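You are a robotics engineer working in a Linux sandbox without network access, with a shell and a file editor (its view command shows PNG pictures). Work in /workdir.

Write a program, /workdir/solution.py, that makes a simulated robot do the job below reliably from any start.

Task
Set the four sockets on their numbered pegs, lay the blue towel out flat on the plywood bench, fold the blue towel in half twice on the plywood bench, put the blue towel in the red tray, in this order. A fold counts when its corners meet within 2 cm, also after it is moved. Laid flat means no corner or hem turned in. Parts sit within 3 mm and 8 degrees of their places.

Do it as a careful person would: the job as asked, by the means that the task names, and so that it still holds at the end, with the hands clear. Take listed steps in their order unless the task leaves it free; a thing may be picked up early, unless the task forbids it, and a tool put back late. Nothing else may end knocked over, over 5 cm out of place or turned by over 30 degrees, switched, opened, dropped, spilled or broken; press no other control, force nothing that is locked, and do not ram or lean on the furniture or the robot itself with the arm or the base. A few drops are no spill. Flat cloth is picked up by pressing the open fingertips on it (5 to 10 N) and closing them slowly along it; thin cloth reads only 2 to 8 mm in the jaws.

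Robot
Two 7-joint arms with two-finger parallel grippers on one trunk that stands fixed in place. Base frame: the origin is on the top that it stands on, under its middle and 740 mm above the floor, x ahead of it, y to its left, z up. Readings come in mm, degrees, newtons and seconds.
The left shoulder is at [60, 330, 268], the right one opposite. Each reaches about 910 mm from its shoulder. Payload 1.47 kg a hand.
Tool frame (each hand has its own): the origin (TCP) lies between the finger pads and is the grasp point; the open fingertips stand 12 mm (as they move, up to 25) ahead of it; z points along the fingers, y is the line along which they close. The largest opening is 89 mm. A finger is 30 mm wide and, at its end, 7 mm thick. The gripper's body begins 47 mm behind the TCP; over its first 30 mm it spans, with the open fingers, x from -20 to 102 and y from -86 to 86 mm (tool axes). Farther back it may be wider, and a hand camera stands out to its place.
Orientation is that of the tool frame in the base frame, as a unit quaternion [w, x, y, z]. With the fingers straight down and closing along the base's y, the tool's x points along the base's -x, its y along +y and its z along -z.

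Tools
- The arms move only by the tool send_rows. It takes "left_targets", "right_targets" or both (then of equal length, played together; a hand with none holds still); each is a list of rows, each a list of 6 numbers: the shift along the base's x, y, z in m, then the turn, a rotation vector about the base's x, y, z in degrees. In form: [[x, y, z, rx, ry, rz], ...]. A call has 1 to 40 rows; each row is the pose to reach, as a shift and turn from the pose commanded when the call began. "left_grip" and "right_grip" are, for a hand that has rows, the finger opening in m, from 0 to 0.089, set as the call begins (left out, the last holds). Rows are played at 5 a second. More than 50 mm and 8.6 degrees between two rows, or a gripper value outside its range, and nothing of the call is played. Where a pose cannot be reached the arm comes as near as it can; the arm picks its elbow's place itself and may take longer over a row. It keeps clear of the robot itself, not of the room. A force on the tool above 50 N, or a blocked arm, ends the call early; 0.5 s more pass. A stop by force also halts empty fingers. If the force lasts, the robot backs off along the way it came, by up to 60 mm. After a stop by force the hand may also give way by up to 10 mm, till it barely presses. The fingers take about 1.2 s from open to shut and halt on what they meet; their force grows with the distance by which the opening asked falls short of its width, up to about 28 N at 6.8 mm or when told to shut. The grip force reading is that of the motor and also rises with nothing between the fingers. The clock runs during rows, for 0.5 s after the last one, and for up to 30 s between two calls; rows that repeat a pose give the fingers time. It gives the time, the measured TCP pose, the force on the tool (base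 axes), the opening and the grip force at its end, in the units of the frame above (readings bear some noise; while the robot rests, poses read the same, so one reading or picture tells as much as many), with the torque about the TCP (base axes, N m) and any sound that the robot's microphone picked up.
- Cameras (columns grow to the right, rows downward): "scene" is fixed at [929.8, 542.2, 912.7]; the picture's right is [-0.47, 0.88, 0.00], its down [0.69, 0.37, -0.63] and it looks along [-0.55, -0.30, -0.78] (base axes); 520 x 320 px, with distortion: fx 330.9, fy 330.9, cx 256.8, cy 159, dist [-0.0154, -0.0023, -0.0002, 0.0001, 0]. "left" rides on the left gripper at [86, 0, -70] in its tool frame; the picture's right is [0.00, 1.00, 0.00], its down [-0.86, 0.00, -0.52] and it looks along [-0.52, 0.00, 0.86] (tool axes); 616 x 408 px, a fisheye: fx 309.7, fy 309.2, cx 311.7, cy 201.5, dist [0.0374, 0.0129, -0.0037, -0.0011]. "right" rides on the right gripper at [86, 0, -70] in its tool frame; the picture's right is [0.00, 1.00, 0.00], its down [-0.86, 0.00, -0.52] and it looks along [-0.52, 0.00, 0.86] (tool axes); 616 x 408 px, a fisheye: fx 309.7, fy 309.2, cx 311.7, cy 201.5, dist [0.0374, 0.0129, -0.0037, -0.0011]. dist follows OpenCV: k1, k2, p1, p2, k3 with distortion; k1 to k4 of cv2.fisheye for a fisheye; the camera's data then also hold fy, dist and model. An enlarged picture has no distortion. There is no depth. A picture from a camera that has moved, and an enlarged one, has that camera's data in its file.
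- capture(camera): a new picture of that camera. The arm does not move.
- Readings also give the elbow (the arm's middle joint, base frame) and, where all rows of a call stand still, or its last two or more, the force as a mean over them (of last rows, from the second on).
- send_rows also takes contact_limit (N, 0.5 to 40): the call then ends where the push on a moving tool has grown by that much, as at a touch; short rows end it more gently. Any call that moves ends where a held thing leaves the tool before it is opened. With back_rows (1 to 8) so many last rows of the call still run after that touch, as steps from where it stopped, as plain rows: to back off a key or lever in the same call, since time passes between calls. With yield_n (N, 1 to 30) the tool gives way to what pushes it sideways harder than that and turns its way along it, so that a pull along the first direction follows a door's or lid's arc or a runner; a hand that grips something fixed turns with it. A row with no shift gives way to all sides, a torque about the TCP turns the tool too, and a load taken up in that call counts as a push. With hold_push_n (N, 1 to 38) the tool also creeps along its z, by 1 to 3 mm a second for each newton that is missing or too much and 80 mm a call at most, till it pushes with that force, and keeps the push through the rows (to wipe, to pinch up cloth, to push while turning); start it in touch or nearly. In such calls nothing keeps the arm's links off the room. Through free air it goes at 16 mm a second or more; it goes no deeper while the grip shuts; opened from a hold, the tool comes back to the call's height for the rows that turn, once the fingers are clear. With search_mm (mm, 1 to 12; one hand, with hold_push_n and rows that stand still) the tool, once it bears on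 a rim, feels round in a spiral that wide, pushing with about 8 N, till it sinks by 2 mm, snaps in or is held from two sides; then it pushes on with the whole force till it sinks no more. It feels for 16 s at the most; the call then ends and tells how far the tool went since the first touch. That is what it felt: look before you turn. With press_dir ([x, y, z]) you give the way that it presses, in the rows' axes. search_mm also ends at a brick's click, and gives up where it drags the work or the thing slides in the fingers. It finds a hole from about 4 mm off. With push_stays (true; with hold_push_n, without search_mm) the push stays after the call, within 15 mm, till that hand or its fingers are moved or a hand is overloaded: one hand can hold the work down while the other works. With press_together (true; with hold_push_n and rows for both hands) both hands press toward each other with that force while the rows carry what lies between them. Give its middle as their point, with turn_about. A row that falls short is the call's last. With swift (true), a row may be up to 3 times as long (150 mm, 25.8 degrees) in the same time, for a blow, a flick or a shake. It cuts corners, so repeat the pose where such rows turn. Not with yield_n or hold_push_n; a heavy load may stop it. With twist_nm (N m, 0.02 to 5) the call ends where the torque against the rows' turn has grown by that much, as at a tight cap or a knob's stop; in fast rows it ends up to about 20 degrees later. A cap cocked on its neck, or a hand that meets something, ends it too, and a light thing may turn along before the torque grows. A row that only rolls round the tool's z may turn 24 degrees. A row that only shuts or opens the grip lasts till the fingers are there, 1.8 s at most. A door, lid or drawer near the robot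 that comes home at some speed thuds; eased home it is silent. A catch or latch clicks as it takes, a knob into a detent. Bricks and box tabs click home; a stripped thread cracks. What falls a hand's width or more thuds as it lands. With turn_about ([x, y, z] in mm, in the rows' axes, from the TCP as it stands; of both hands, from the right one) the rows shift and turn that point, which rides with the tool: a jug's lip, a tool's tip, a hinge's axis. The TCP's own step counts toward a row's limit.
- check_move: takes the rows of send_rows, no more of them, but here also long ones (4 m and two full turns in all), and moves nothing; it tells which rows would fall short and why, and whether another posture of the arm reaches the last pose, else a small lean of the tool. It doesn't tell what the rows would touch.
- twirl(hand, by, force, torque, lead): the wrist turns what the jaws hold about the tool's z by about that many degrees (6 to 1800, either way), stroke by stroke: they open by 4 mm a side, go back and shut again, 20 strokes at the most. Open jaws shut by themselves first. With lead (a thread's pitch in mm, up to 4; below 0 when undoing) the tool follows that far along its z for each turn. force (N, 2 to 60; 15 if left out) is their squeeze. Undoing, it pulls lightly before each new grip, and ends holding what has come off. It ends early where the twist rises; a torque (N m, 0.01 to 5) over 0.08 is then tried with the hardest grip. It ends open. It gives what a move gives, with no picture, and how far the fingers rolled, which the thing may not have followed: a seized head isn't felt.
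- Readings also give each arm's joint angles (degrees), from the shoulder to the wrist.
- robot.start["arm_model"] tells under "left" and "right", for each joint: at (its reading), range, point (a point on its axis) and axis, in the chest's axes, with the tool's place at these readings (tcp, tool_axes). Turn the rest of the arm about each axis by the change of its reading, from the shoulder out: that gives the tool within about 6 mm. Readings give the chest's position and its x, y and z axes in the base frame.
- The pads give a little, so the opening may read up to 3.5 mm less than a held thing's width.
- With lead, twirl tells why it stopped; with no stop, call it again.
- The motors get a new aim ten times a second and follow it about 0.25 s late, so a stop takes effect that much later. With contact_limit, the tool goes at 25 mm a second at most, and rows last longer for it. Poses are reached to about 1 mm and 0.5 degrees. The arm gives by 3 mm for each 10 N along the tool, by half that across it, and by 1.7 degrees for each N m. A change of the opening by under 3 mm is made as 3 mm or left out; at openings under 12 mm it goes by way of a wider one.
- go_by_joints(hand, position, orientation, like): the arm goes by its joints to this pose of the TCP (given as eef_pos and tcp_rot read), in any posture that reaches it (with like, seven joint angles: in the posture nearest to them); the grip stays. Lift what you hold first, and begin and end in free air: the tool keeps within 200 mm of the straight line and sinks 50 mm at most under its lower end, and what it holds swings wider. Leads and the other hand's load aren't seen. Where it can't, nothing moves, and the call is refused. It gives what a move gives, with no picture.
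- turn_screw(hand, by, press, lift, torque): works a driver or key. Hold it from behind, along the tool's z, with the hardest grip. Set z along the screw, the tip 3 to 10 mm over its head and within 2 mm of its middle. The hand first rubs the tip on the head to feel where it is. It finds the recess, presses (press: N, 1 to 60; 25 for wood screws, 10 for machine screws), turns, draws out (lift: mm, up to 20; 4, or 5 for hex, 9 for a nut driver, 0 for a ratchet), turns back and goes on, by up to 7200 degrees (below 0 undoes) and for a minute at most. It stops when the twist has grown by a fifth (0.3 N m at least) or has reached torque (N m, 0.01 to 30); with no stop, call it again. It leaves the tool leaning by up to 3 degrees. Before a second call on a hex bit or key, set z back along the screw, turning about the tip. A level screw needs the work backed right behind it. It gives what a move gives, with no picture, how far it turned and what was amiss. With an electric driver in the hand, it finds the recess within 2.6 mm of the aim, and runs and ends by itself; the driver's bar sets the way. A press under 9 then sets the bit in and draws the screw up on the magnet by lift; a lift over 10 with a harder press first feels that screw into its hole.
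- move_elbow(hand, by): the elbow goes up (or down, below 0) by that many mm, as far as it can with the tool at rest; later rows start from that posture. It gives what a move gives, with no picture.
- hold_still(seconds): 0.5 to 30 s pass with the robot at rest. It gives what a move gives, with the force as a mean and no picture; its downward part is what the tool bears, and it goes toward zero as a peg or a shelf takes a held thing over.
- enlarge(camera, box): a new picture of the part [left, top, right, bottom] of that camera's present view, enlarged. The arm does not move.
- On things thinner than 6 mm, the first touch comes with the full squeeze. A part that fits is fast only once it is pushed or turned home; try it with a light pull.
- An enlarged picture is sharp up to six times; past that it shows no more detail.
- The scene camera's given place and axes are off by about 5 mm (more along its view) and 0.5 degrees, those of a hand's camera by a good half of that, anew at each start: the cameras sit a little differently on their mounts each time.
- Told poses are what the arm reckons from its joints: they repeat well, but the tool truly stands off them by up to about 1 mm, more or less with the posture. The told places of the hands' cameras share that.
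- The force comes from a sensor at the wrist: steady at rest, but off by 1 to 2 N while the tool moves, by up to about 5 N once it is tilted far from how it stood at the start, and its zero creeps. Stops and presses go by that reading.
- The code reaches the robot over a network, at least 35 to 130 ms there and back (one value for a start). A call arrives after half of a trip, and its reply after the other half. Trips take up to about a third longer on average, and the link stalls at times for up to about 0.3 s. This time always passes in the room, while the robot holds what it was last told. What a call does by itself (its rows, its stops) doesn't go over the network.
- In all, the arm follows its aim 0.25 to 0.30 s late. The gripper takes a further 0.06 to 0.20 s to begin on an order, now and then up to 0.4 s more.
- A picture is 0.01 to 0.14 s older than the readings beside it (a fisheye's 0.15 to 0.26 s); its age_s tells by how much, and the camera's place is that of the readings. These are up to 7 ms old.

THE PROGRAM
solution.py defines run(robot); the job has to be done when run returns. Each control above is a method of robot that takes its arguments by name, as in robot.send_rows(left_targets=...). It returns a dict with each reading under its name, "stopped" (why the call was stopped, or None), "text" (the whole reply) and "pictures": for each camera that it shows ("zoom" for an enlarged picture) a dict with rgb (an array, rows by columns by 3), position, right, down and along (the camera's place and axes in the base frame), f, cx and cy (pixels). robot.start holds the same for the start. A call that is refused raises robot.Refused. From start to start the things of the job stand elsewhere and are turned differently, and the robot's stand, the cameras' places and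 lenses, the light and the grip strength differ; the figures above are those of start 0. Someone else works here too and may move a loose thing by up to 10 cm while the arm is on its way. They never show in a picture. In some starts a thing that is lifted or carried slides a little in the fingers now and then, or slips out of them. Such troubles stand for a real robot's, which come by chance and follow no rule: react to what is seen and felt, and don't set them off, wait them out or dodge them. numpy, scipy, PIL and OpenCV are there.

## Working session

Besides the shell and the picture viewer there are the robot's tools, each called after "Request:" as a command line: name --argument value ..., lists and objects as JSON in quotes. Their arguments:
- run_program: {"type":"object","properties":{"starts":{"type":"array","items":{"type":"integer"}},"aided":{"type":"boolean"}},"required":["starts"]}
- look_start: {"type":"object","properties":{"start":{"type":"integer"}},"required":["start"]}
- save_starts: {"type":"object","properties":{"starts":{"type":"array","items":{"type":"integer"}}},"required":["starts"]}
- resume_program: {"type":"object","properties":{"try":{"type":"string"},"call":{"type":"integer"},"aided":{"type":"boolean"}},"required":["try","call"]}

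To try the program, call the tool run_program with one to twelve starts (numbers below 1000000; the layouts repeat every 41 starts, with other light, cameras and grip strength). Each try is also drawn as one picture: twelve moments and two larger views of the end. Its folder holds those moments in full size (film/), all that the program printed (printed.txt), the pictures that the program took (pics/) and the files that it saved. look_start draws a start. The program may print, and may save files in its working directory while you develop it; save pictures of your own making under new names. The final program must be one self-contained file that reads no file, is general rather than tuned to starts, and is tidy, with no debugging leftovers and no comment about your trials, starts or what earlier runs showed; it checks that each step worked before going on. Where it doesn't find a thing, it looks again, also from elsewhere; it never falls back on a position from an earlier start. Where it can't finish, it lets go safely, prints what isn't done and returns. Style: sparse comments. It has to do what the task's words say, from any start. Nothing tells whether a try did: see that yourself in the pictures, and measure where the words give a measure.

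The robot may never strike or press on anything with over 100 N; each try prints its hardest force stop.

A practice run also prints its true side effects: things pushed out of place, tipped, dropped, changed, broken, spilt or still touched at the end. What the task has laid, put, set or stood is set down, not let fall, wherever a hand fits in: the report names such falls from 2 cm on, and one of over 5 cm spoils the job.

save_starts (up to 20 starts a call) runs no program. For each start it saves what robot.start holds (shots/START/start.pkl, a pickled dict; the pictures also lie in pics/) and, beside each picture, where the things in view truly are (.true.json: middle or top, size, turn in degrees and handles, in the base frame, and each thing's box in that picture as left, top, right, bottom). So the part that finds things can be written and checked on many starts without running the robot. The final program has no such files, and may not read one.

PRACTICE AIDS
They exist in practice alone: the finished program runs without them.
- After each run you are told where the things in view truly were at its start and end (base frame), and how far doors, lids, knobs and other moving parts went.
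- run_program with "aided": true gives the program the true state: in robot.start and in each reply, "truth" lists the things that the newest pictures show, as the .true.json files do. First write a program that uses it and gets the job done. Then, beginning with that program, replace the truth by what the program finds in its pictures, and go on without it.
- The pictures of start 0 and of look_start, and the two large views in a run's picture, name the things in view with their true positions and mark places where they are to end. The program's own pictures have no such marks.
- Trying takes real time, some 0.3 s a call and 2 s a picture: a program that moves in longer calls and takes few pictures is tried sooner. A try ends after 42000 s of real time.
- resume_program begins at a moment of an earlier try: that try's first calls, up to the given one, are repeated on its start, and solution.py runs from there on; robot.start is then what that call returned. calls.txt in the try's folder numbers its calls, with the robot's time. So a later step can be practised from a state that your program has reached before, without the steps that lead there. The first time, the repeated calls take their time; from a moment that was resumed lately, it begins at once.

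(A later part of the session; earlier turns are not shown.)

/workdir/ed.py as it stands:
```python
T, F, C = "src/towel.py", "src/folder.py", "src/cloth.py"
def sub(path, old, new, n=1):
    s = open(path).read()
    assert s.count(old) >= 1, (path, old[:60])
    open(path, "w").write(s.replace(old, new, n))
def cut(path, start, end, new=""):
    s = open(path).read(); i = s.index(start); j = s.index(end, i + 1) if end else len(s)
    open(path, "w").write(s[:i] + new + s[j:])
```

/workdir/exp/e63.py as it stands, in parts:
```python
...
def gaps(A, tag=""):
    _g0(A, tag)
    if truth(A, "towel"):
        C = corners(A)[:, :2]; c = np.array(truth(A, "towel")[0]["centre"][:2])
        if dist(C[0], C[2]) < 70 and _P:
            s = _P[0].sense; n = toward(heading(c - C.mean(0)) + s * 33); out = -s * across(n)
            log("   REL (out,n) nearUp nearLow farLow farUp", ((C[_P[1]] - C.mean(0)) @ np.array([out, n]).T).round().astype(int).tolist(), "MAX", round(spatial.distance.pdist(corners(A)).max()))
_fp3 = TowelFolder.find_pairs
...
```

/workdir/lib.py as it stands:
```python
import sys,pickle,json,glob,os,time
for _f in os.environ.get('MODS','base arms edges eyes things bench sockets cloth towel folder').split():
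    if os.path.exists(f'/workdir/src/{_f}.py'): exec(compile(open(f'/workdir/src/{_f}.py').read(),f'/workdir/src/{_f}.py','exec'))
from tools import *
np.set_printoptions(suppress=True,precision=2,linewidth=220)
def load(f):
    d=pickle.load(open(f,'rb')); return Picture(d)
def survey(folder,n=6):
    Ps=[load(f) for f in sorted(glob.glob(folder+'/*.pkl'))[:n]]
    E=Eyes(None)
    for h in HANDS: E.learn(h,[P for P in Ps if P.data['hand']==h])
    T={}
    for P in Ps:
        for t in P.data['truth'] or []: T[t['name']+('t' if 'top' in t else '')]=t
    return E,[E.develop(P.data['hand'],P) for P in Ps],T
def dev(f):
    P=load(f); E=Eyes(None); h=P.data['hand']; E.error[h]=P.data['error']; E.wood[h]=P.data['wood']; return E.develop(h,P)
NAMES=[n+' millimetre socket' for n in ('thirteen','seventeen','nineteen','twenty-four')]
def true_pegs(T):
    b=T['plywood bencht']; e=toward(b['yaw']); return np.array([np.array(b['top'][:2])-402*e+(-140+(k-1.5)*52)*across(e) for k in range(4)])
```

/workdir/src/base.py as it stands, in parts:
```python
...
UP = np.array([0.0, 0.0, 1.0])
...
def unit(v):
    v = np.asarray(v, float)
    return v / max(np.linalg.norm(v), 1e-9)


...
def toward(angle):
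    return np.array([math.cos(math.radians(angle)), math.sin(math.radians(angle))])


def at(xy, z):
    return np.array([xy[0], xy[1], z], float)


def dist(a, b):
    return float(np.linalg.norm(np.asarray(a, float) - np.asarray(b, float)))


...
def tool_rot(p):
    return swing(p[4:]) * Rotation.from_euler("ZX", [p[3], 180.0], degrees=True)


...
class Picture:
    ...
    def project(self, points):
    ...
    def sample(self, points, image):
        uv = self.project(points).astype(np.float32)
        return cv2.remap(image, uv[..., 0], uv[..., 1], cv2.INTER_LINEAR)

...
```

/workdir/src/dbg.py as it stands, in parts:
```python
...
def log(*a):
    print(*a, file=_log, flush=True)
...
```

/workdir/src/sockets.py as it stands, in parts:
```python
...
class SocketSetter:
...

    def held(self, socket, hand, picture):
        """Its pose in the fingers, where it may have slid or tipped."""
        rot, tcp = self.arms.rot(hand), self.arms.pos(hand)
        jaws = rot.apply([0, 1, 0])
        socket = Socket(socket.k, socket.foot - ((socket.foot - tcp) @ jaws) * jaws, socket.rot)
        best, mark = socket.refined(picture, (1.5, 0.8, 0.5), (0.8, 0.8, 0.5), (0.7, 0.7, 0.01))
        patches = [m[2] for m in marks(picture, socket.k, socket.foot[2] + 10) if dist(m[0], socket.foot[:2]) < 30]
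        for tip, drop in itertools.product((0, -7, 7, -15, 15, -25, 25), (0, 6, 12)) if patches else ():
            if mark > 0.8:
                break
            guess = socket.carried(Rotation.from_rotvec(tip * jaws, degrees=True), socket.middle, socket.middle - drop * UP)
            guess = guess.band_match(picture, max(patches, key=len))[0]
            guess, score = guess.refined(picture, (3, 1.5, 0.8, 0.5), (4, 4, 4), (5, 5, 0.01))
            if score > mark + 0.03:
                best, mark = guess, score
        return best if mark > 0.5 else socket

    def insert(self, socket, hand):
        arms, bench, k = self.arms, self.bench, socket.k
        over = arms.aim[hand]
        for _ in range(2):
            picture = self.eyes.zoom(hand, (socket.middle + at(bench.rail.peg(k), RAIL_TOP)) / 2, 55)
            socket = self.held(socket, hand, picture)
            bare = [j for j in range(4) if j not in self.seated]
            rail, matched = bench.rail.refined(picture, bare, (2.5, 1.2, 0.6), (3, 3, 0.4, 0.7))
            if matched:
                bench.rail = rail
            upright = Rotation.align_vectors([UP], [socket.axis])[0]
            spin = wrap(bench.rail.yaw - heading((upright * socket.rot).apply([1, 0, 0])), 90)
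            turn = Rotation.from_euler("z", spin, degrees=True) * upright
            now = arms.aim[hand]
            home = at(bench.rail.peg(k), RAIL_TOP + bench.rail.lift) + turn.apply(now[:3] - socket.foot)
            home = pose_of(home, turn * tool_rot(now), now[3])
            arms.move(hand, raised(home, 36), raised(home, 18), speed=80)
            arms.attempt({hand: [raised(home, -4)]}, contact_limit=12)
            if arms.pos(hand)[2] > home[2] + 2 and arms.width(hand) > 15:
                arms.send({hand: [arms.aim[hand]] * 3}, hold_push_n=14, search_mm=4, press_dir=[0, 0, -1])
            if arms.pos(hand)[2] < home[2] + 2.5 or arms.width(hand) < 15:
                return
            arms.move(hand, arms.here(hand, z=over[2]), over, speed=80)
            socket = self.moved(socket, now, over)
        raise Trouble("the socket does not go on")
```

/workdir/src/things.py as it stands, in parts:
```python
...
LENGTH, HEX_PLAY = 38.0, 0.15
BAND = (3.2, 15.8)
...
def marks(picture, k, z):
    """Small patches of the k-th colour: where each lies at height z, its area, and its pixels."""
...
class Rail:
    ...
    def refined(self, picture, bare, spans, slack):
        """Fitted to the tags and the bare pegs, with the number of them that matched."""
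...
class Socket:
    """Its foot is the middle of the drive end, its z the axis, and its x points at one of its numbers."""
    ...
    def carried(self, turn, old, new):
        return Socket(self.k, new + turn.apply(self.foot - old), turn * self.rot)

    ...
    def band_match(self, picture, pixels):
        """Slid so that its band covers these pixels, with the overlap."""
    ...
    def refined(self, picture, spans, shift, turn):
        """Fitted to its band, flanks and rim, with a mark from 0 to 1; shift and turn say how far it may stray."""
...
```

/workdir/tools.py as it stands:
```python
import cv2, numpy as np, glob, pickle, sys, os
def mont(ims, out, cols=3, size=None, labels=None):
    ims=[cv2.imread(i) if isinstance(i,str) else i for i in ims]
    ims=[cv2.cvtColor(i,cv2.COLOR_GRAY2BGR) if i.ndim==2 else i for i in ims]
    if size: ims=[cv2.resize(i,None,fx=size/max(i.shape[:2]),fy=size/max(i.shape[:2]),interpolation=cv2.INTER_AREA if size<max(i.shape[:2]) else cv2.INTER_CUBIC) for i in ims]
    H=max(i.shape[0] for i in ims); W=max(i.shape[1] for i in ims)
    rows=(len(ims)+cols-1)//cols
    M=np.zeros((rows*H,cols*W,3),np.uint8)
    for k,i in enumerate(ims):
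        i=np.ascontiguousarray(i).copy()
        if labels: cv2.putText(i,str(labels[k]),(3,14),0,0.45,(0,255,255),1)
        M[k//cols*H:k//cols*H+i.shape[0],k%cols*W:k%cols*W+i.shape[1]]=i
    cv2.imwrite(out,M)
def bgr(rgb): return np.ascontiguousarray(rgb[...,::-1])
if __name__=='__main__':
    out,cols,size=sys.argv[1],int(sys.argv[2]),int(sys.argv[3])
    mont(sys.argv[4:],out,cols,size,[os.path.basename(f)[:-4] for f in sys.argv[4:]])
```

View /workdir/tmp/m.png

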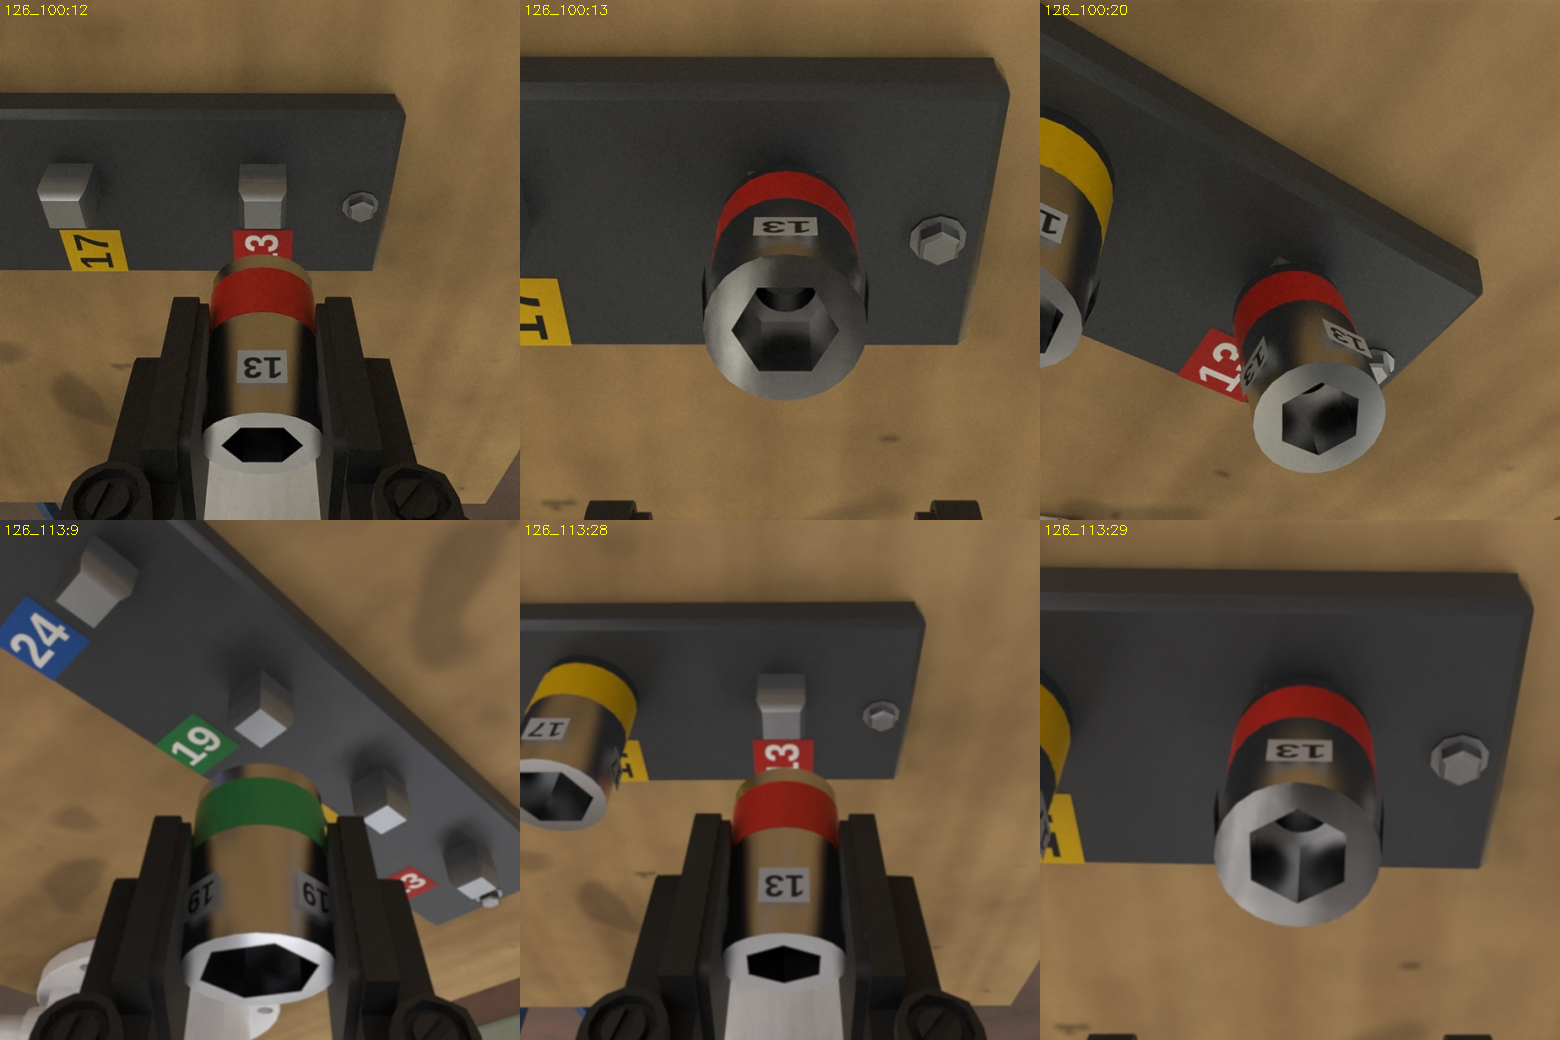

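```bash
cd /workdir && cat src/eyes.py | head -90; cat > tmp/hd0.py <<'EOF'
import sys,re; sys.path.insert(0,'/workdir')
from lib import *
cases=[]
for d in sorted(glob.glob('/workdir/runs/*')):
    if not os.path.exists(d+'/log.txt'): continue
    for l in open(d+'/log.txt'):
        m=re.match(r'\[[\d.]+ #(\d+) cpu[\d.]+\] held \(S(\d)\(\[(.*?)\] tilt ([\d.]+) yaw ([-\d.]+)\), (\w+), P\) -> S\d\(\[(.*?)\] tilt ([\d.]+)',l)
        if m:
            f=glob.glob(d+f'/{int(m[1]):03d}_*.pkl')
            if not f: continue
            D=pickle.load(open(f[0],'rb'))
            t=[t for t in D.get('truth') or [] if t['name']==NAMES[int(m[2])]]
            if not t or D.get('wood') is None or 'aim' not in D: continue
            t=t[0]; prior=np.array(m[3].split(),float); est=np.array(m[7].split(),float)
            mid=np.array(t.get('middle') or t.get('centre'))
            cases.append((f[0],int(m[2]),prior,float(m[4]),float(m[5]),m[6],est,float(m[8]),mid,t.get('tilt',0)))
pickle.dump(cases,open('/workdir/tmp/held_cases.pkl','wb'))
print(len(cases))
for f,k,prior,pt,yaw,h,est,et,mid,tt in cases:
    if dist(mid-[0,0,19],prior)>2.5 or tt>1 or dist(est,prior)>3 or et>2: print(f[14:],k,'true',mid-[0,0,19]-prior,tt,'est',est-prior,et,'prior tilt',pt)
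EOF
python3 tmp/hd0.py
```

```text
CAMERA_AT = np.array([86.3, 0.0, -69.1])
CAMERA_AXES = np.array([[0.0, 1.0, 0.0], [-0.8559, 0.0, -0.5172], [-0.5172, 0.0, 0.8559]])
# Outline of an open finger as the hand's camera sees it: from, to, inward (tool axes).
FINGER_EDGES = (((-11.2, 44.4, 11.3), (9.7, 44.4, 11.3), (0, 0, -1)),
                ((-14.2, 44.4, 8.3), (-14.2, 44.4, -18.7), (1, 0, 0)),
                ((16.4, 47.5, 9.8), (16.4, 49.5, 9.8), (0, 0, -1)),
                ((16.4, 50.9, 7.8), (16.4, 50.9, -0.2), (0, -1, 0)))


def tint(rgb):
    """Red and blue against green, on a log scale, so that shade drops out."""
    logs = np.log(np.asarray(rgb, np.float32) + 6)
    return logs[..., ::2] - logs[..., 1:2]


def wood_colour(pictures):
    """The commonest yellowish colour of the top that the robot stands on."""
    spots = Grid((150, 0), (130, 260), 6).points()
    pixels = np.concatenate([p.sample(spots, cv2.blur(p.rgb, (3, 3)))[p.shows(spots)] for p in pictures])
    pixels = pixels[(pixels.max(1) > 50) & (tint(pixels)[:, 1] < -0.2)]
    tints = tint(pixels)
    middle = np.median(tints, 0)
    for radius in (0.15, 0.1, 0.08):
        near = np.linalg.norm(tints - middle, axis=1) < radius
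        middle = np.median(tints[near], 0)
    return np.median(pixels[near], 0)


def mount_error(pictures):
    """How the camera sits on its mount, from the outline of the open fingers."""
    view = pictures[0].placed(CAMERA_AT, CAMERA_AXES)
    image = -60 * np.log(np.mean([p.rgb.max(2) for p in pictures], 0).astype(np.float32) + 10)
    points, along, inward = [], [], []
    for mirror, (a, b, into) in itertools.product(np.array([[1.0, 1, 1], [1, -1, 1]]), FINGER_EDGES):
        points += list(np.linspace(a, b, 7) * mirror)
        along += [unit(np.subtract(b, a)) * mirror] * 7
        inward += [into * mirror] * 7
    points, along, inward = map(np.array, (points, along, inward))
    error = np.zeros(4)
    for span in (8, 6, 3, 1.5, 1):
        found, normal, step = edge_hits(view.nudged(error), image, points, along, inward, span)

        def misfit(e):
            return ((view.nudged(e).project(points) - found) * normal).sum(1) * (step > 2)

        error = optimize.least_squares(misfit, error, loss="cauchy", f_scale=max(span / 3, 0.4)).x
    return error


class Eyes:
    """Pictures from the hands, with the mount corrected and the colours taken relative to the plywood."""

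    def __init__(self, arms):
        self.arms = arms
        self.error, self.wood, self.lens = {}, {}, {}

    def take(self, hand, box=None):
        if self.arms.moving:
            self.arms.wait(0.5)
        robot = self.arms.robot
        reply = robot.capture(camera=hand) if box is None else robot.enlarge(camera=hand, box=box)
        return Picture(self.arms.note(reply)["pictures"][hand if box is None else "zoom"])

    def learn(self, hand, pictures):
        self.error[hand] = mount_error(pictures)
        self.wood[hand] = wood_colour(pictures)
        self.lens[hand] = pictures[0]

    def develop(self, hand, picture):
        picture = picture.nudged(self.error[hand])
        smooth = cv2.GaussianBlur(picture.rgb.astype(np.float32), (0, 0), 0.7)
        picture.light = picture.rgb * (100 / self.wood[hand]).astype(np.float32)
        picture.tint = tint(smooth) - tint(self.wood[hand])
        return picture

    def look(self, hand):
        return self.develop(hand, self.take(hand))

    def zoom(self, hand, point, half):
        rot = self.arms.rot(hand)
        view = self.lens[hand].placed(self.arms.pos(hand) + rot.apply(CAMERA_AT), rot.apply(CAMERA_AXES))
        reach = min(max(52, half * view.f[0] / dist(point, view.pos)), 200)
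        u, v = np.clip(view.nudged(self.error[hand]).project(point), reach, [view.w - reach, view.h - reach])
        return self.develop(hand, self.take(hand, [int(k) for k in (u - reach, v - reach, u + reach, v + reach)]))
564
022_start12/018_right_zoom.pkl 3 true [ 1.5  1.2 -1. ] 2 est [ 0.2 -0.1 -1.8] 0.6 prior tilt 0.2
022_start24/025_left_zoom.pkl 2 true [ 2.3 -0.1 -3. ] 1 est [ 1.2 -1.4 -3.1] 0.8 prior tilt 0.1
022_start7/014_right_zoom.pkl 0 true [ 1.4 -0.3  0.3] 2 est [-0.3 -0.5  0.1] 2.3 prior tilt 1.6
029_start6/014_right_zoom.pkl 2 true [-20.4   5.4 -12. ] 2 est [-21.4   6.6 -11.5] 4.0 prior tilt 0.4
051_start12/009_left_zoom.pkl 0 true [-8.6 -5.  -9. ] 34 est [-19.7 -11.6  -7.5] 33.2 prior tilt 0.2
051_start21/023_right_zoom.pkl 0 true [-1.2 -0.8 -3. ] 1 est [-2.  -0.7 -2.8] 1.0 prior tilt 0.2
051_start3/010_right_zoom.pkl 2 true [0.7 1.5 1. ] 0 est [ 0.2 -2.6 -2.2] 2.2 prior tilt 0.4
051_start3/014_right_zoom.pkl 1 true [0.5 2.6 0. ] 0 est [ 0.3  1.  -0.7] 1.0 prior tilt 0.7
065_start1/013_right_zoom.pkl 0 true [0.2 0.3 0. ] 0 est [-2.2 -2.8 -4.9] 3.9 prior tilt 0.2
065_start21/022_right_zoom.pkl 3 true [ 0.7  0.4 -1. ] 2 est [-1.4 -0.6 -1.6] 1.8 prior tilt 0.1
065_start3/017_right_zoom.pkl 0 true [0.7 2.3 1. ] 0 est [-1.1  0.6 -0.4] 0.9 prior tilt 0.5
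081_start12/018_right_zoom.pkl 3 true [2.4 1.  0. ] 0 est [ 0.8 -0.2  0. ] 0.4 prior tilt 0.2
081_start2/018_left_zoom.pkl 1 true [-0.3  0.4 -2. ] 2 est [-1.9  1.  -2.8] 2.9 prior tilt 0.4
081_start21/016_right_zoom.pkl 0 true [ -1.   -0.9 -10. ] 0 est [ -1.9  -1.6 -11.2] 0.5 prior tilt 0.3
081_start3/018_right_zoom.pkl 3 true [-0.3  2.5  1. ] 0 est [-0.3 -0.1  0. ] 0.5 prior tilt 0.3
081_start6/015_right_zoom.pkl 2 true [  0.4   0.2 -18.6] 0 est [0.1 0.4 0. ] 0.6 prior tilt 0.6
086_start13/013_right_zoom.pkl 3 true [  0.3   1.4 -18.2] 0 est [-0.2  0.7  0. ] 0.3 prior tilt 0.3
086_start13/018_right_zoom.pkl 2 true [ 0.2  0.1 -4. ] 4 est [-2.  -1.  -4.7] 4.2 prior tilt 0.3
086_start17/009_right_zoom.pkl 2 true [-10.1  -3.1 -10. ] 5 est [-14.9  -4.4 -11.9] 2.9 prior tilt 0.2
086_start17/011_right_zoom.pkl 1 true [  0.7   0.2 -40. ] 0 est [-0.1  0.1  0. ] 0.2 prior tilt 0.2
086_start2/010_left_zoom.pkl 2 true [ 0.2  1.  -2.1] 0 est [-0.6  0.4 -3.2] 0.5 prior tilt 0.6
086_start21/032_right_zoom.pkl 0 true [ 0. -1. -3.] 0 est [-0.2 -1.1 -3.3] 0.4 prior tilt 0.1
086_start3/010_right_zoom.pkl 2 true [-0.6  1.5  1. ] 0 est [-0.3 -2.4 -2.4] 2.2 prior tilt 0.5
086_start3/017_right_zoom.pkl 0 true [-0.4  2.4 -1. ] 0 est [-1.1  0.9 -1.2] 0.8 prior tilt 0.5
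087_start1/015_right_zoom.pkl 0 true [-1.   0.3  0. ] 0 est [-3.1 -2.1 -4.4] 3.7 prior tilt 0.3
087_start2/018_left_zoom.pkl 1 true [-0.4  0.3 -1. ] 0 est [-1.3  2.2 -3.1] 1.8 prior tilt 0.4
087_start3/014_right_zoom.pkl 1 true [-0.4  2.5  0. ] 0 est [ 0.3  0.5 -0.6] 0.7 prior tilt 0.7
087_start7/020_left_zoom.pkl 2 true [-0.9 -1.4  2. ] 0 est [-1.8 -2.6  0.1] 0.5 prior tilt 0.3
090_start1/015_right_zoom.pkl 0 true [-0.2 -0.7  0. ] 0 est [-2.4 -3.1 -4.7] 3.1 prior tilt 0.3
090_start13/015_right_zoom.pkl 0 true [  2.3   0.8 -17. ] 5 est [  3.3   1.1 -17.6] 4.2 prior tilt 0.5
090_start13/018_right_zoom.pkl 2 true [  5.9   1.2 -11. ] 0 est [  4.4   1.  -12. ] 0.6 prior tilt 0.3
090_start2/009_left_zoom.pkl 2 true [  9.4  -2.6 -10. ] 0 est [0. 0. 0.] 0.3 prior tilt 0.3
090_start2/011_left_zoom.pkl 3 true [1.  2.7 1. ] 0 est [ 0.4  1.9 -0.5] 0.5 prior tilt 0.2
090_start2/012_left_zoom.pkl 3 true [13.6 -6.2  0.5] 54 est [-0.5 -1.9  0. ] 0.5 prior tilt 0.5
090_start3/010_right_zoom.pkl 2 true [-0.5  1.5  1. ] 0 est [-0.3 -1.6 -1.8] 2.2 prior tilt 0.4
090_start38/015_left_zoom.pkl 1 true [-3.3  0.2  0. ] 0 est [-3.3 -0.4 -1. ] 0.5 prior tilt 0.2
090_start6/009_right_zoom.pkl 3 true [  7.5  -2.5 -10. ] 0 est [ 0.  -0.1  0. ] 0.1 prior tilt 0.1
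090_start6/010_right_zoom.pkl 3 true [ 7.5 -1.4 -9. ] 36 est [0.2 0.9 0. ] 0.1 prior tilt 0.1
107_start1/015_right_zoom.pkl 0 true [0.  0.5 0. ] 0 est [-2.2 -2.4 -4.5] 3.9 prior tilt 0.3
107_start12/015_right_zoom.pkl 2 true [ -1.7   7.1 -16. ] 2 est [0. 0. 0.] 0.2 prior tilt 0.2
107_start12/016_right_zoom.pkl 2 true [-2.7 11.1 -3. ] 62 est [0.3 0.  0. ] 0.2 prior tilt 0.2
107_start17/009_right_zoom.pkl 2 true [  0.9  -8.3 -10. ] 2 est [  0.7  -9.8 -11.2] 2.9 prior tilt 0.2
107_start17/021_right_zoom.pkl 2 true [ -1.6   2.9 -11. ] 22 est [-0.1  0.   0. ] 0.2 prior tilt 0.2
107_start3/010_right_zoom.pkl 2 true [0.6 2.2 1. ] 0 est [ 0.  -2.1 -2.5] 2.3 prior tilt 0.4
107_start3/017_right_zoom.pkl 0 true [1.8 2.  0. ] 0 est [ 0.5  0.  -0.8] 0.6 prior tilt 0.5
107_start7/013_right_zoom.pkl 1 true [ 0.4  0.1 -2. ] 4 est [-0.7 -4.2 -5.6] 1.4 prior tilt 0.3
119_start12/016_right_zoom.pkl 3 true [2.7 0.1 1. ] 0 est [ 0.8 -0.8  0. ] 0.3 prior tilt 0.2
119_start13/016_right_zoom.pkl 2 true [  5.2   1.3 -14. ] 1 est [-0.1  0.2  0. ] 0.3 prior tilt 0.3
119_start13/017_right_zoom.pkl 2 true [-0.7  3.1 -7. ] 55 est [-0.8  3.   0. ] 0.3 prior tilt 0.3
119_start13/022_right_zoom.pkl 2 true [1.1 0.4 1. ] 0 est [-3.1  0.1 -3.3] 2.8 prior tilt 0.3
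119_start20/015_right_zoom.pkl 2 true [ 1.8 -1.2  0. ] 0 est [ 2.1 -2.1 -0.6] 0.6 prior tilt 0.3
119_start3/020_right_zoom.pkl 3 true [0.7 2.  2. ] 0 est [0.5 0.1 0.8] 0.3 prior tilt 0.3
126_start100/009_left_zoom.pkl 3 true [1.9 1.  2. ] 0 est [ 0.5 -0.5  0.8] 0.4 prior tilt 0.3
126_start100/012_right_zoom.pkl 0 true [-0.5 -0.1  0. ] 0 est [-3.1 -3.5 -6. ] 4.9 prior tilt 0.1
126_start110/015_right_zoom.pkl 3 true [0.2 2.4 1. ] 0 est [ 0.5  0.3 -0.2] 0.5 prior tilt 0.3
126_start113/009_right_zoom.pkl 2 true [-0.1  0.5  0. ] 0 est [-0.3 -3.2 -3.9] 3.1 prior tilt 0.0
126_start113/028_right_zoom.pkl 0 true [ 1.3  0.  -1. ] 0 est [-1.5 -3.5 -5.1] 3.1 prior tilt 0.1
126_start98/016_right_zoom.pkl 0 true [-0.4  0.3  0. ] 0 est [-2.1 -2.1 -4.1] 3.4 prior tilt 0.2
```

```bash
cd /workdir && cat > tmp/hd1.py <<'EOF'
import sys,re; sys.path.insert(0,'/workdir')
from lib import *
cases=pickle.load(open('/workdir/tmp/held_cases.pkl','rb'))
class FA:
    def __init__(s,D): s.D=D
    def rot(s,h): return tool_rot(s.D['aim'])
    def pos(s,h): return s.D['tcp']
def setup(c):
    f,k,prior,pt,yaw,h,est,et,mid,tt=c
    P=dev(f); D=pickle.load(open(f,'rb'))
    S=SocketSetter.__new__(SocketSetter); S.arms=FA(D)
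    return S,P,Socket(k,prior,Rotation.from_euler('z',yaw,degrees=True)),h,D
def draw(im,P,s,col):
    for z in (0,BAND[0],BAND[1],LENGTH):
        pts=np.array([s.foot+z*s.axis+s.rot.apply(at(s.radius*toward(a),0)) for a in range(0,360,8)])
        for u in P.project(pts): cv2.circle(im,tuple((u*16).round().astype(int).tolist()),14,col,-1,cv2.LINE_AA,4)
if __name__=='__main__':
    ims=[]
    for key in sys.argv[1:]:
        c=[c for c in cases if key in c[0]][0]
        S,P,s,h,D=setup(c)
        a,m=s.refined(P,(1.5,0.8,0.5),(0.8,0.8,0.5),(0.7,0.7,0.01))
        b=S.held(s,h,P); mb=b.refined(P,(0.5,),(0.1,.1,.1),(.1,.1,.01))[1]
        print(key,P.rgb.shape,'first',a.foot-s.foot,round(m,2),'final',b.foot-s.foot,round(b.tilt,1),round(mb,2),'ray',unit(s.middle-P.pos),'true',c[8]-s.middle,c[9],'err',D['error'])
        im=bgr(P.rgb); draw(im,P,a,(0,255,255)); draw(im,P,b,(255,0,255))
        u=P.project(s.middle).astype(int); r=int(30*P.f[0]/dist(s.middle,P.pos))
        ims.append(im[max(0,u[1]-r):u[1]+r,max(0,u[0]-r):u[0]+r])
    mont(ims,'/workdir/tmp/m.png',3,520,sys.argv[1:])
EOF
python3 tmp/hd1.py 126_start100/012 126_start113/009 119_start13/022 119_start13/016 090_start2/009 107_start17/021
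```

```text
126_start100/012 (616, 616, 3) first [-0.57 -0.9  -0.77] 0.8 final [-0.57 -0.9  -0.77] 0.6 0.8 ray [-0.58 -0.57 -0.57] true [-0.5 -0.1  0. ] 0 err [ 0.59  0.69 -3.35  0.07]
126_start113/009 (616, 616, 3) first [-0.25 -1.27 -0.78] 0.74 final [-0.28 -3.23 -3.86] 3.1 0.79 ray [-0.01 -0.83 -0.55] true [-0.1  0.5  0. ] 0 err [ 1.7  -2.25  0.46 -0.06]
119_start13/022 (616, 616, 3) first [-0.97 -0.05 -0.28] 0.78 final [-3.12  0.07 -3.29] 2.8 0.81 ray [-0.84 -0.   -0.54] true [1.1 0.4 1. ] 0 err [-0.15 -3.21  2.39 -0.2 ]
119_start13/016 (616, 616, 3) first [ 1.31  0.06 -0.67] 0.07 final [-0.03  0.11  0.  ] 0.0 0.04 ray [-0.82 -0.22 -0.54] true [  5.2   1.3 -14. ] 1 err [-0.15 -3.21  2.39 -0.2 ]
090_start2/009 (616, 616, 3) first [-0.94  0.97  0.03] 0.2 final [-0.06 -0.23  0.  ] 0.0 0.06 ray [-0.79  0.22 -0.57] true [  9.4  -2.6 -10. ] 0 err [-0.58  0.63 -4.13  0.05]
107_start17/021 (616, 616, 3) first [-0.29 -0.88  0.35] 0.25 final [0.18 0.11 0.  ] 0.0 0.13 ray [-0.47  0.85 -0.24] true [ -1.6   2.9 -11. ] 22 err [ 3.19 -3.29 -2.6  -0.16]
```

View /workdir/tmp/m.png

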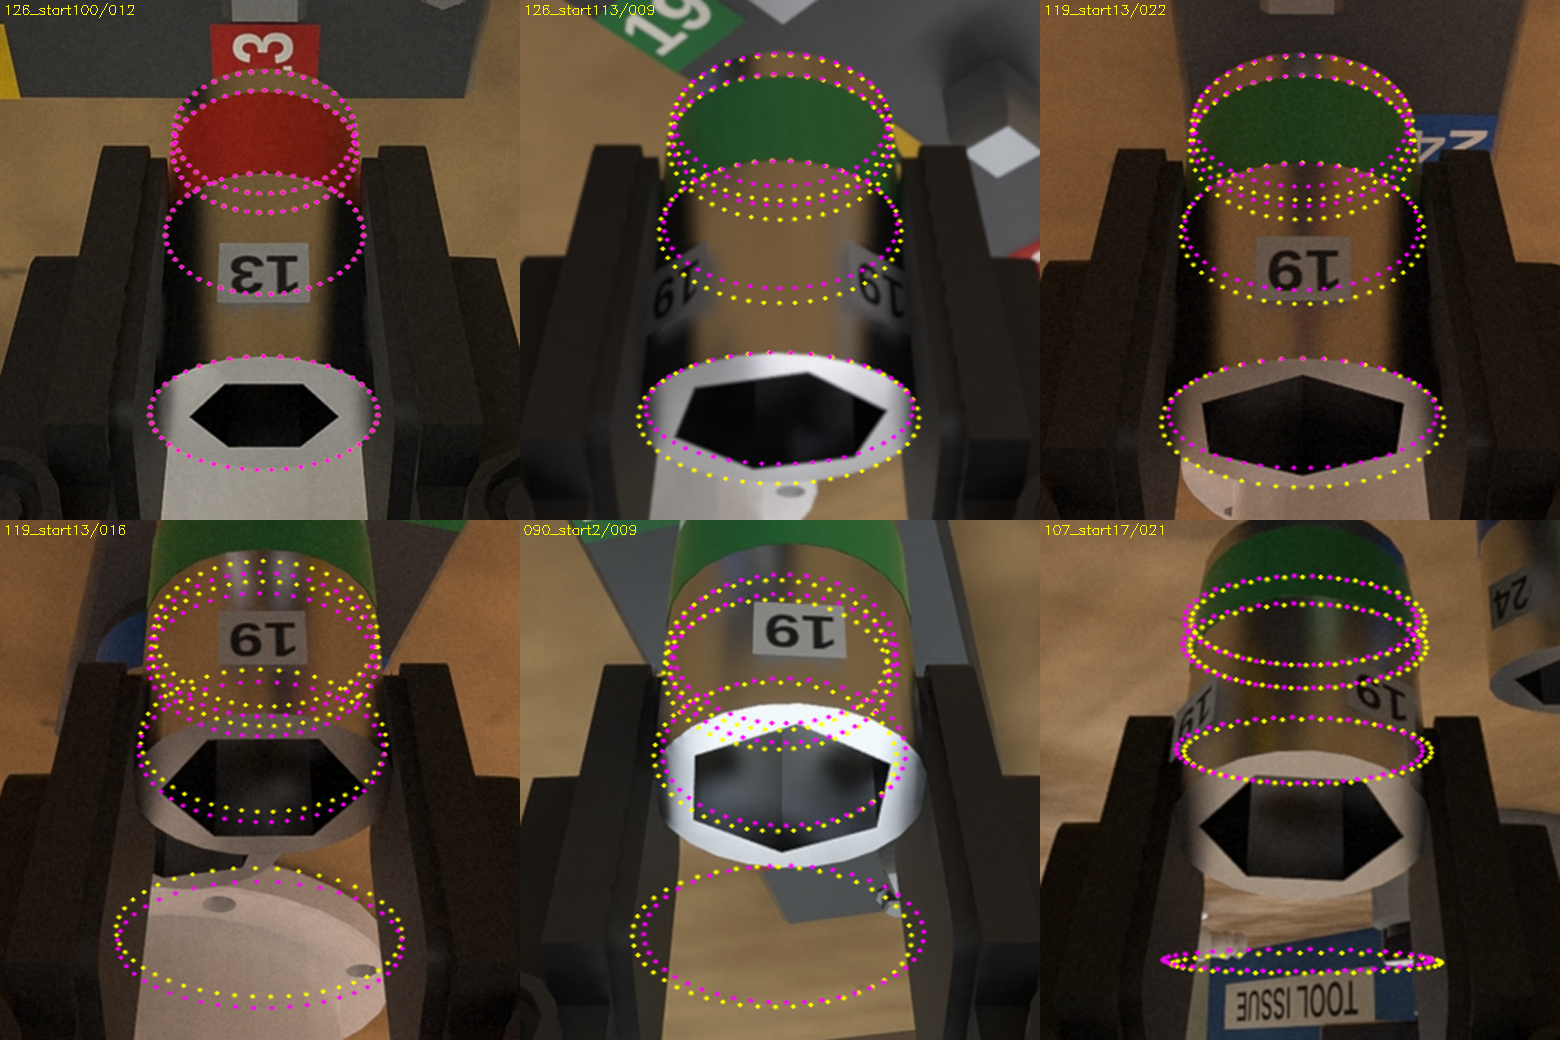

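```bash
cd /workdir && for s in 97 101 106 107 110 115; do echo == $s; grep -h "REL (out\|^   preslip\|^   bite\|^   carry\|^   turn_over\|LOOK\|lay  -> Over" runs/126_start$s/log.txt | sed -n '/Over/,$p' | sed 's/ T \[\[.*\]\] [0-9.]* [0-9.]* 01,23,03,12,02,13://; s/REL (out,n) nearUp nearLow farLow farUp//; s/LOOK.*/LOOK/' | tr '\n' ' ' | sed 's/MAX \([0-9]*\)/MAX \1\n/g' | cut -c1-250 | head -8; done
```

```text
== 97
[341.2 #40 cpu0.5] lay  -> Over(left skew 20 edge [522. -45.] near [554. -76.] far [ 289. -200.])    bite [13, 11, 291, 291, 302, 280]    preslip [19, 10, 24, 29, 22, 25]     [[12, -1], [-5, 8], [1, -3], [-9, -5]] MAX 29
    turn_over [14, 11, 13, 14, 10, 5]     [[8, -1], [-4, 7], [4, -2], [-7, -3]] MAX 14
 [391.1 #42] LOOK     [[8, -1], [-4, 7], [4, -2], [-7, -3]] MAX 14
    bite [13, 17, 19, 11, 8, 7]     [[3, -1], [-5, 6], [7, -3], [-6, -2]] MAX 19
    preslip [15, 17, 22, 12, 14, 7]     [[-2, 2], [11, -3], [-8, 6], [-2, -6]] MAX 22
    carry [16, 19, 27, 9, 13, 12]     [[-3, 2], [12, -6], [-8, 11], [-1, -7]] MAX 27
 [468.8 #46] LOOK     [[-3, 2], [12, -6], [-8, 11], [-1, -7]] MAX 27
 
== 101
[384.0 #43 cpu0.6] lay  -> Over(left skew 20 edge [524. -41.] near [555. -72.] far [ 290. -196.])    bite [8, 5, 293, 290, 298, 285]    preslip [8, 3, 26, 22, 26, 22]     [[1, 0], [0, 2], [-5, -1], [3, -1]] MAX 26
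    turn_over [7, 12, 11, 19, 16, 13]     [[-6, 9], [-3, 0], [2, -5], [8, -4]] MAX 19
 [433.7 #45] LOOK     [[-6, 9], [-3, 0], [2, -5], [8, -4]] MAX 19
    bite [5, 11, 10, 20, 16, 14]     [[-6, 9], [-3, -2], [3, -3], [7, -4]] MAX 20
    preslip [5, 11, 13, 23, 22, 16]     [[13, -2], [2, -5], [-8, 2], [-7, 5]] MAX 23
    carry [3, 12, 16, 23, 22, 17]     [[13, -5], [1, -8], [-6, 6], [-7, 7]] MAX 23
 [510.1 #49] LOOK     [[13, -5], [1, -8], [-6, 6], [-7, 7]] MAX 23
 
== 106
[398.9 #43 cpu0.6] lay  -> Over(left skew 20 edge [524. -44.] near [555. -75.] far [ 290. -198.])    bite [10, 9, 292, 293, 301, 285]    preslip [16, 9, 24, 29, 24, 26]     [[11, -1], [-2, 8], [0, -3], [-9, -5]] MAX 29
    turn_over [9, 9, 10, 14, 12, 7]     [[6, 0], [-1, 5], [2, -2], [-7, -3]] MAX 14
 [450.1 #45] LOOK     [[6, 0], [-1, 5], [2, -2], [-7, -3]] MAX 14
    bite [8, 16, 14, 9, 7, 7]     [[2, -1], [-2, 5], [6, -2], [-6, -2]] MAX 16
    preslip [10, 17, 17, 10, 9, 8]     [[-1, 1], [8, -1], [-7, 5], [0, -5]] MAX 17
    carry [9, 19, 23, 7, 6, 14]     [[-1, -1], [7, -5], [-8, 11], [2, -5]] MAX 23
 [531.0 #49] LOOK     [[-1, -1], [7, -5], [-8, 11], [2, -5]] MAX 23
 
== 107
[663.0 #68 cpu0.8] lay  -> Over(left skew 20 edge [526. -41.] near [558. -72.] far [ 293. -196.])    bite [3, 7, 289, 293, 296, 286]    preslip [4, 12, 26, 24, 22, 26]     [[10, 0], [-1, 4], [-3, -2], [-6, -2]] MAX 26
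    turn_over [4, 10, 10, 8, 6, 7]     [[6, -1], [-2, 1], [-1, -1], [-4, 0]] MAX 10
 [715.4 #70] LOOK     [[6, -1], [-2, 1], [-1, -1], [-4, 0]] MAX 10
    bite [6, 9, 9, 7, 3, 4]     [[4, -1], [-2, -1], [1, 1], [-3, 1]] MAX 9
    preslip [7, 9, 8, 8, 2, 5]     [[0, 3], [3, -3], [-3, 2], [1, -2]] MAX 9
    carry [9, 9, 6, 13, 6, 5]     [[0, 3], [2, -5], [-3, 5], [1, -3]] MAX 13
 [796.1 #74] LOOK     [[0, 3], [2, -5], [-3, 5], [1, -3]] MAX 13
 
== 110
[376.5 #40 cpu0.4] lay  -> Over(left skew 20 edge [560. -12.] near [591. -43.] far [ 326. -167.])    bite [5, 4, 293, 291, 294, 290]    preslip [4, 6, 25, 25, 25, 25]     [[4, 1], [-1, 4], [-1, -1], [-3, -4]] MAX 25
    turn_over [3, 7, 16, 18, 17, 16]     [[-4, 9], [-4, 4], [5, -5], [3, -8]] MAX 18
 [429.7 #42] LOOK     [[-4, 9], [-4, 4], [5, -5], [3, -8]] MAX 18
    bite [7, 8, 14, 19, 17, 13]     [[-5, 9], [-4, 1], [5, -3], [4, -7]] MAX 19
    preslip [5, 7, 17, 20, 22, 14]     [[12, -1], [5, -3], [-9, 5], [-8, 0]] MAX 22
    carry [5, 9, 17, 21, 22, 15]     [[12, -3], [3, -5], [-7, 7], [-8, 2]] MAX 22
 [495.8 #46] LOOK     [[12, -3], [3, -5], [-7, 7], [-8, 2]] MAX 22
 
== 115
[591.6 #58 cpu0.6] lay  -> Over(left skew 20 edge [522. -45.] near [554. -76.] far [ 289. -200.])    bite [7, 10, 293, 295, 302, 286]    preslip [7, 16, 19, 28, 23, 20]     [[4, 0], [-11, 6], [6, -3], [0, -4]] MAX 28
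    turn_over [7, 10, 5, 19, 13, 9]     [[0, 1], [-9, 4], [8, -2], [1, -3]] MAX 19
 [644.8 #60] LOOK     [[0, 1], [-9, 4], [8, -2], [1, -3]] MAX 19
    bite [11, 9, 6, 24, 14, 16]     [[-2, 2], [-9, 1], [10, -1], [1, -2]] MAX 24
    preslip [11, 10, 9, 25, 16, 16]     [[5, -1], [7, -8], [-7, 8], [-5, 1]] MAX 25
    carry [14, 9, 10, 31, 18, 23]     [[5, -3], [7, -12], [-9, 14], [-3, 1]] MAX 31
 [729.6 #64] LOOK     [[5, -3], [7, -12], [-9, 14], [-3, 1]] MAX 31
 
```

```bash
cd /workdir && cat > tmp/hd2.py <<'EOF'
import sys; sys.path.insert(0,'/workdir/tmp')
from hd1 import *
import random
random.seed(1)
odd=[c for c in cases if dist(c[8]-[0,0,19],c[2])>2.9 or c[9]>1 or dist(c[6],c[2])>3 or c[7]>2]
sel=odd+random.sample([c for c in cases if not any(c is o for o in odd)],int(sys.argv[1]))
for c in sel:
    S,P,s,h,D=setup(c)
    jaws=S.arms.rot(h).apply([0,1,0]); s0=Socket(s.k,s.foot-((s.foot-D['tcp'])@jaws)*jaws,s.rot)
    a,m=s0.refined(P,(1.5,0.8,0.5),(0.8,0.8,0.5),(0.7,0.7,0.01))
    b=S.held(s,h,P); tr=S.arms.rot(h).inv().apply(c[8]-s.middle)
    if m<0.8 or dist(b.middle,c[8])>2.5: print(c[0][14:-9],c[1],'mark',round(m,2),'true(tool)',tr.round(),c[9],'w',D['width'],'err',(b.middle-c[8]).round(1),round(b.tilt))
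EOF
cat > tmp/e1.py <<'EOF'
import sys; sys.path.insert(0,'/workdir')
from ed import *
S='/workdir/src/sockets.py'
cut(S,"    def held(self", "    def insert(self", '''    def held(self, socket, hand, picture):
        """Its pose in the fingers, where it may have slid or tipped."""
        rot, tcp = self.arms.rot(hand), self.arms.pos(hand)
        jaws = rot.apply([0, 1, 0])
        square_up = Rotation.align_vectors([socket.axis - (socket.axis @ jaws) * jaws], [socket.axis])[0]
        socket = socket.carried(square_up, socket.foot, socket.foot - ((socket.foot - tcp) @ jaws) * jaws)
        best, mark = socket.refined(picture, (1.5, 0.8, 0.5), (0.8, 0.8, 0.5), (0.7, 0.7, 0.01))
        patches = [m[2] for m in marks(picture, socket.k, socket.foot[2] + 10) if dist(m[0], socket.foot[:2]) < 55]
        for tip, drop in itertools.product((0, -10, 10, -22, 22, -35, 35), (0, 6, 12, 18)) if patches and mark < 0.62 else ():
            if mark > 0.8:
                break
            guess = socket.carried(Rotation.from_rotvec(tip * jaws, degrees=True), socket.middle, socket.middle - drop * UP)
            guess = guess.band_match(picture, max(patches, key=len))[0]
            guess, score = guess.refined(picture, (3, 1.5, 0.8, 0.5), (4, 4, 4), (5, 5, 0.01))
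            if score > mark + 0.03:
                best, mark = guess, score
        return best if mark > 0.5 else socket

''')
EOF
python3 tmp/e1.py; grep -n "def insert" src/sockets.py; time python3 tmp/hd2.py 60 2>&1 | grep -v Warn
```

```text
372:    def insert(self, socket, hand):
022_start24/025_left 2 mark 0.69 true(tool) [-0. -2.  3.] 1 w 27.4 err [-0.8 -2.5  2.5] 1
029_start6/014_right 2 mark 0.29 true(tool) [-14.  -0.  20.] 2 w 28.1 err [-1.3  0.6 -0.5] 3
051_start12/009_left 0 mark 0.32 true(tool) [-3.  0. 13.] 34 w 22.9 err [ 0.4 -0.1 -0.5] 34
065_start1/013_right 0 mark 0.74 true(tool) [ 0. -0. -0.] 0 w 22.8 err [-0.3 -1.  -0.7] 1
081_start2/018_left 1 mark 0.53 true(tool) [-0.  0.  2.] 2 w 24.8 err [-1.5  0.1 -1.4] 2
081_start21/016_right 0 mark 0.17 true(tool) [ 1.  0. 10.] 0 w 22.4 err [-0.7 -0.8 -1.2] 0
081_start6/015_right 2 mark 0.11 true(tool) [ 8. -0. 17.] 0 w 27.5 err [ 3.  -1.   3.6] 5
086_start13/013_right 3 mark 0.17 true(tool) [ 8. -1. 16.] 0 w 33.9 err [2.7 0.1 3.3] 5
086_start13/018_right 2 mark 0.48 true(tool) [ 1. -0.  4.] 4 w 27.3 err [-0.9 -0.7 -0.8] 4
086_start17/009_right 2 mark 0.12 true(tool) [-3.  0. 14.] 5 w 27.2 err [-3.7 -1.2 -1.9] 3
086_start17/011_right 1 mark 0.2 true(tool) [ 1. -0. 40.] 0 w 0.0 err [-0.8  0.1 40. ] 0
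086_start2/010_left 2 mark 0.65 true(tool) [ 0. -1.  2.] 0 w 27.2 err [ 1.  -0.9  0.8] 2
086_start21/032_right 0 mark 0.72 true(tool) [0. 1. 3.] 0 w 22.9 err [ 1.3 -0.3  1.7] 1
087_start1/015_right 0 mark 0.76 true(tool) [-0. -1.  0.] 0 w 22.8 err [-0.  -0.5 -0.5] 1
087_start2/018_left 1 mark 0.5 true(tool) [0. 0. 1.] 0 w 25.2 err [-0.8  2.5 -2.1] 2
087_start7/020_left 2 mark 0.76 true(tool) [-2.  0. -1.] 0 w 27.6 err [-0.4 -0.6 -1.8] 1
090_start1/015_right 0 mark 0.74 true(tool) [-1.  0.  0.] 0 w 22.8 err [-0.3 -0.2 -0.9] 1
090_start13/015_right 0 mark 0.22 true(tool) [ 2. -1. 17.] 5 w 23.0 err [-0.2 -0.4 -0.6] 4
090_start13/018_right 2 mark 0.16 true(tool) [ 8.  0. 10.] 0 w 27.7 err [-1.3 -0.3 -1. ] 1
090_start2/009_left 2 mark 0.17 true(tool) [12.  0.  8.] 0 w 27.5 err [-9.5  2.4 10. ] 0
090_start2/012_left 3 mark 0.09 true(tool) [15.  2. -0.] 54 w 34.0 err [-14.1   4.4  -0.5] 0
090_start3/010_right 2 mark 0.79 true(tool) [ 1. -1. -1.] 0 w 27.8 err [ 0.2 -1.6 -0.5] 0
090_start6/009_right 3 mark 0.23 true(tool) [11.  1.  6.] 0 w 34.3 err [-1.5  0.5 -0.9] 1
090_start6/010_right 3 mark 0.19 true(tool) [11. -1.  5.] 36 w 33.7 err [-11.1   2.4  -8.1] 34
107_start1/015_right 0 mark 0.75 true(tool) [ 0. -0. -0.] 0 w 22.8 err [-0.5 -0.7 -0.6] 1
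107_start12/015_right 2 mark 0.22 true(tool) [10.  0. 14.] 2 w 27.5 err [ 2. -7. 16.] 0
107_start12/016_right 2 mark 0.14 true(tool) [12.  0.  1.] 62 w 27.2 err [  2.9 -11.    3. ] 0
107_start17/009_right 2 mark 0.28 true(tool) [-1.  1. 13.] 2 w 27.7 err [-0.1  1.6  1.1] 1
107_start17/021_right 2 mark 0.21 true(tool) [ 3. -0. 11.] 22 w 27.2 err [-0.8  0.8 -0.3] 23
107_start3/010_right 2 mark 0.81 true(tool) [ 2.  1. -1.] 0 w 27.8 err [-0.4 -2.4 -0.9] 0
107_start7/013_right 1 mark 0.64 true(tool) [1. 0. 2.] 4 w 24.9 err [-0.  -0.7  0.1] 1
119_start13/016_right 2 mark 0.18 true(tool) [ 8.  0. 13.] 1 w 27.7 err [-5.2 -1.2 14. ] 0
119_start13/017_right 2 mark 0.3 true(tool) [ 2. -3.  7.] 55 w 27.3 err [-0.  -0.4  7. ] 0
119_start13/022_right 2 mark 0.78 true(tool) [ 1. -0. -1.] 0 w 27.7 err [-1.9 -0.5 -1.3] 1
119_start20/015_right 2 mark 0.79 true(tool) [-2.  1.  0.] 0 w 27.6 err [ 0.3 -0.6 -0.1] 0
126_start113/009_right 2 mark 0.74 true(tool) [ 0. -0. -0.] 0 w 27.6 err [-0.  -1.7 -0.8] 0
126_start113/028_right 0 mark 0.73 true(tool) [1. 1. 1.] 0 w 22.9 err [-0.8 -1.1 -0.3] 1
126_start98/016_right 0 mark 0.76 true(tool) [-0. -0.  0.] 0 w 22.8 err [-0.3 -0.5 -0.8] 1
017_start1/018_left 2 mark 0.78 true(tool) [-0. -1. -0.] 0 w 27.6 err [-0.9 -0.2 -0.8] 1
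123_start54/018_right 2 mark 0.78 true(tool) [ 0. -0. -1.] 0 w 27.5 err [-1.2 -0.8 -1.2] 0
081_start3/018_right 3 mark 0.84 true(tool) [ 2. -0. -1.] 0 w 34.4 err [-0.  -2.5 -1. ] 0
119_start9/018_right 0 mark 0.72 true(tool) [ 2.  0. -0.] 0 w 22.9 err [-0.9 -0.9 -0.8] 1
real	0m43.114s
user	0m42.909s
sys	0m0.316s
```

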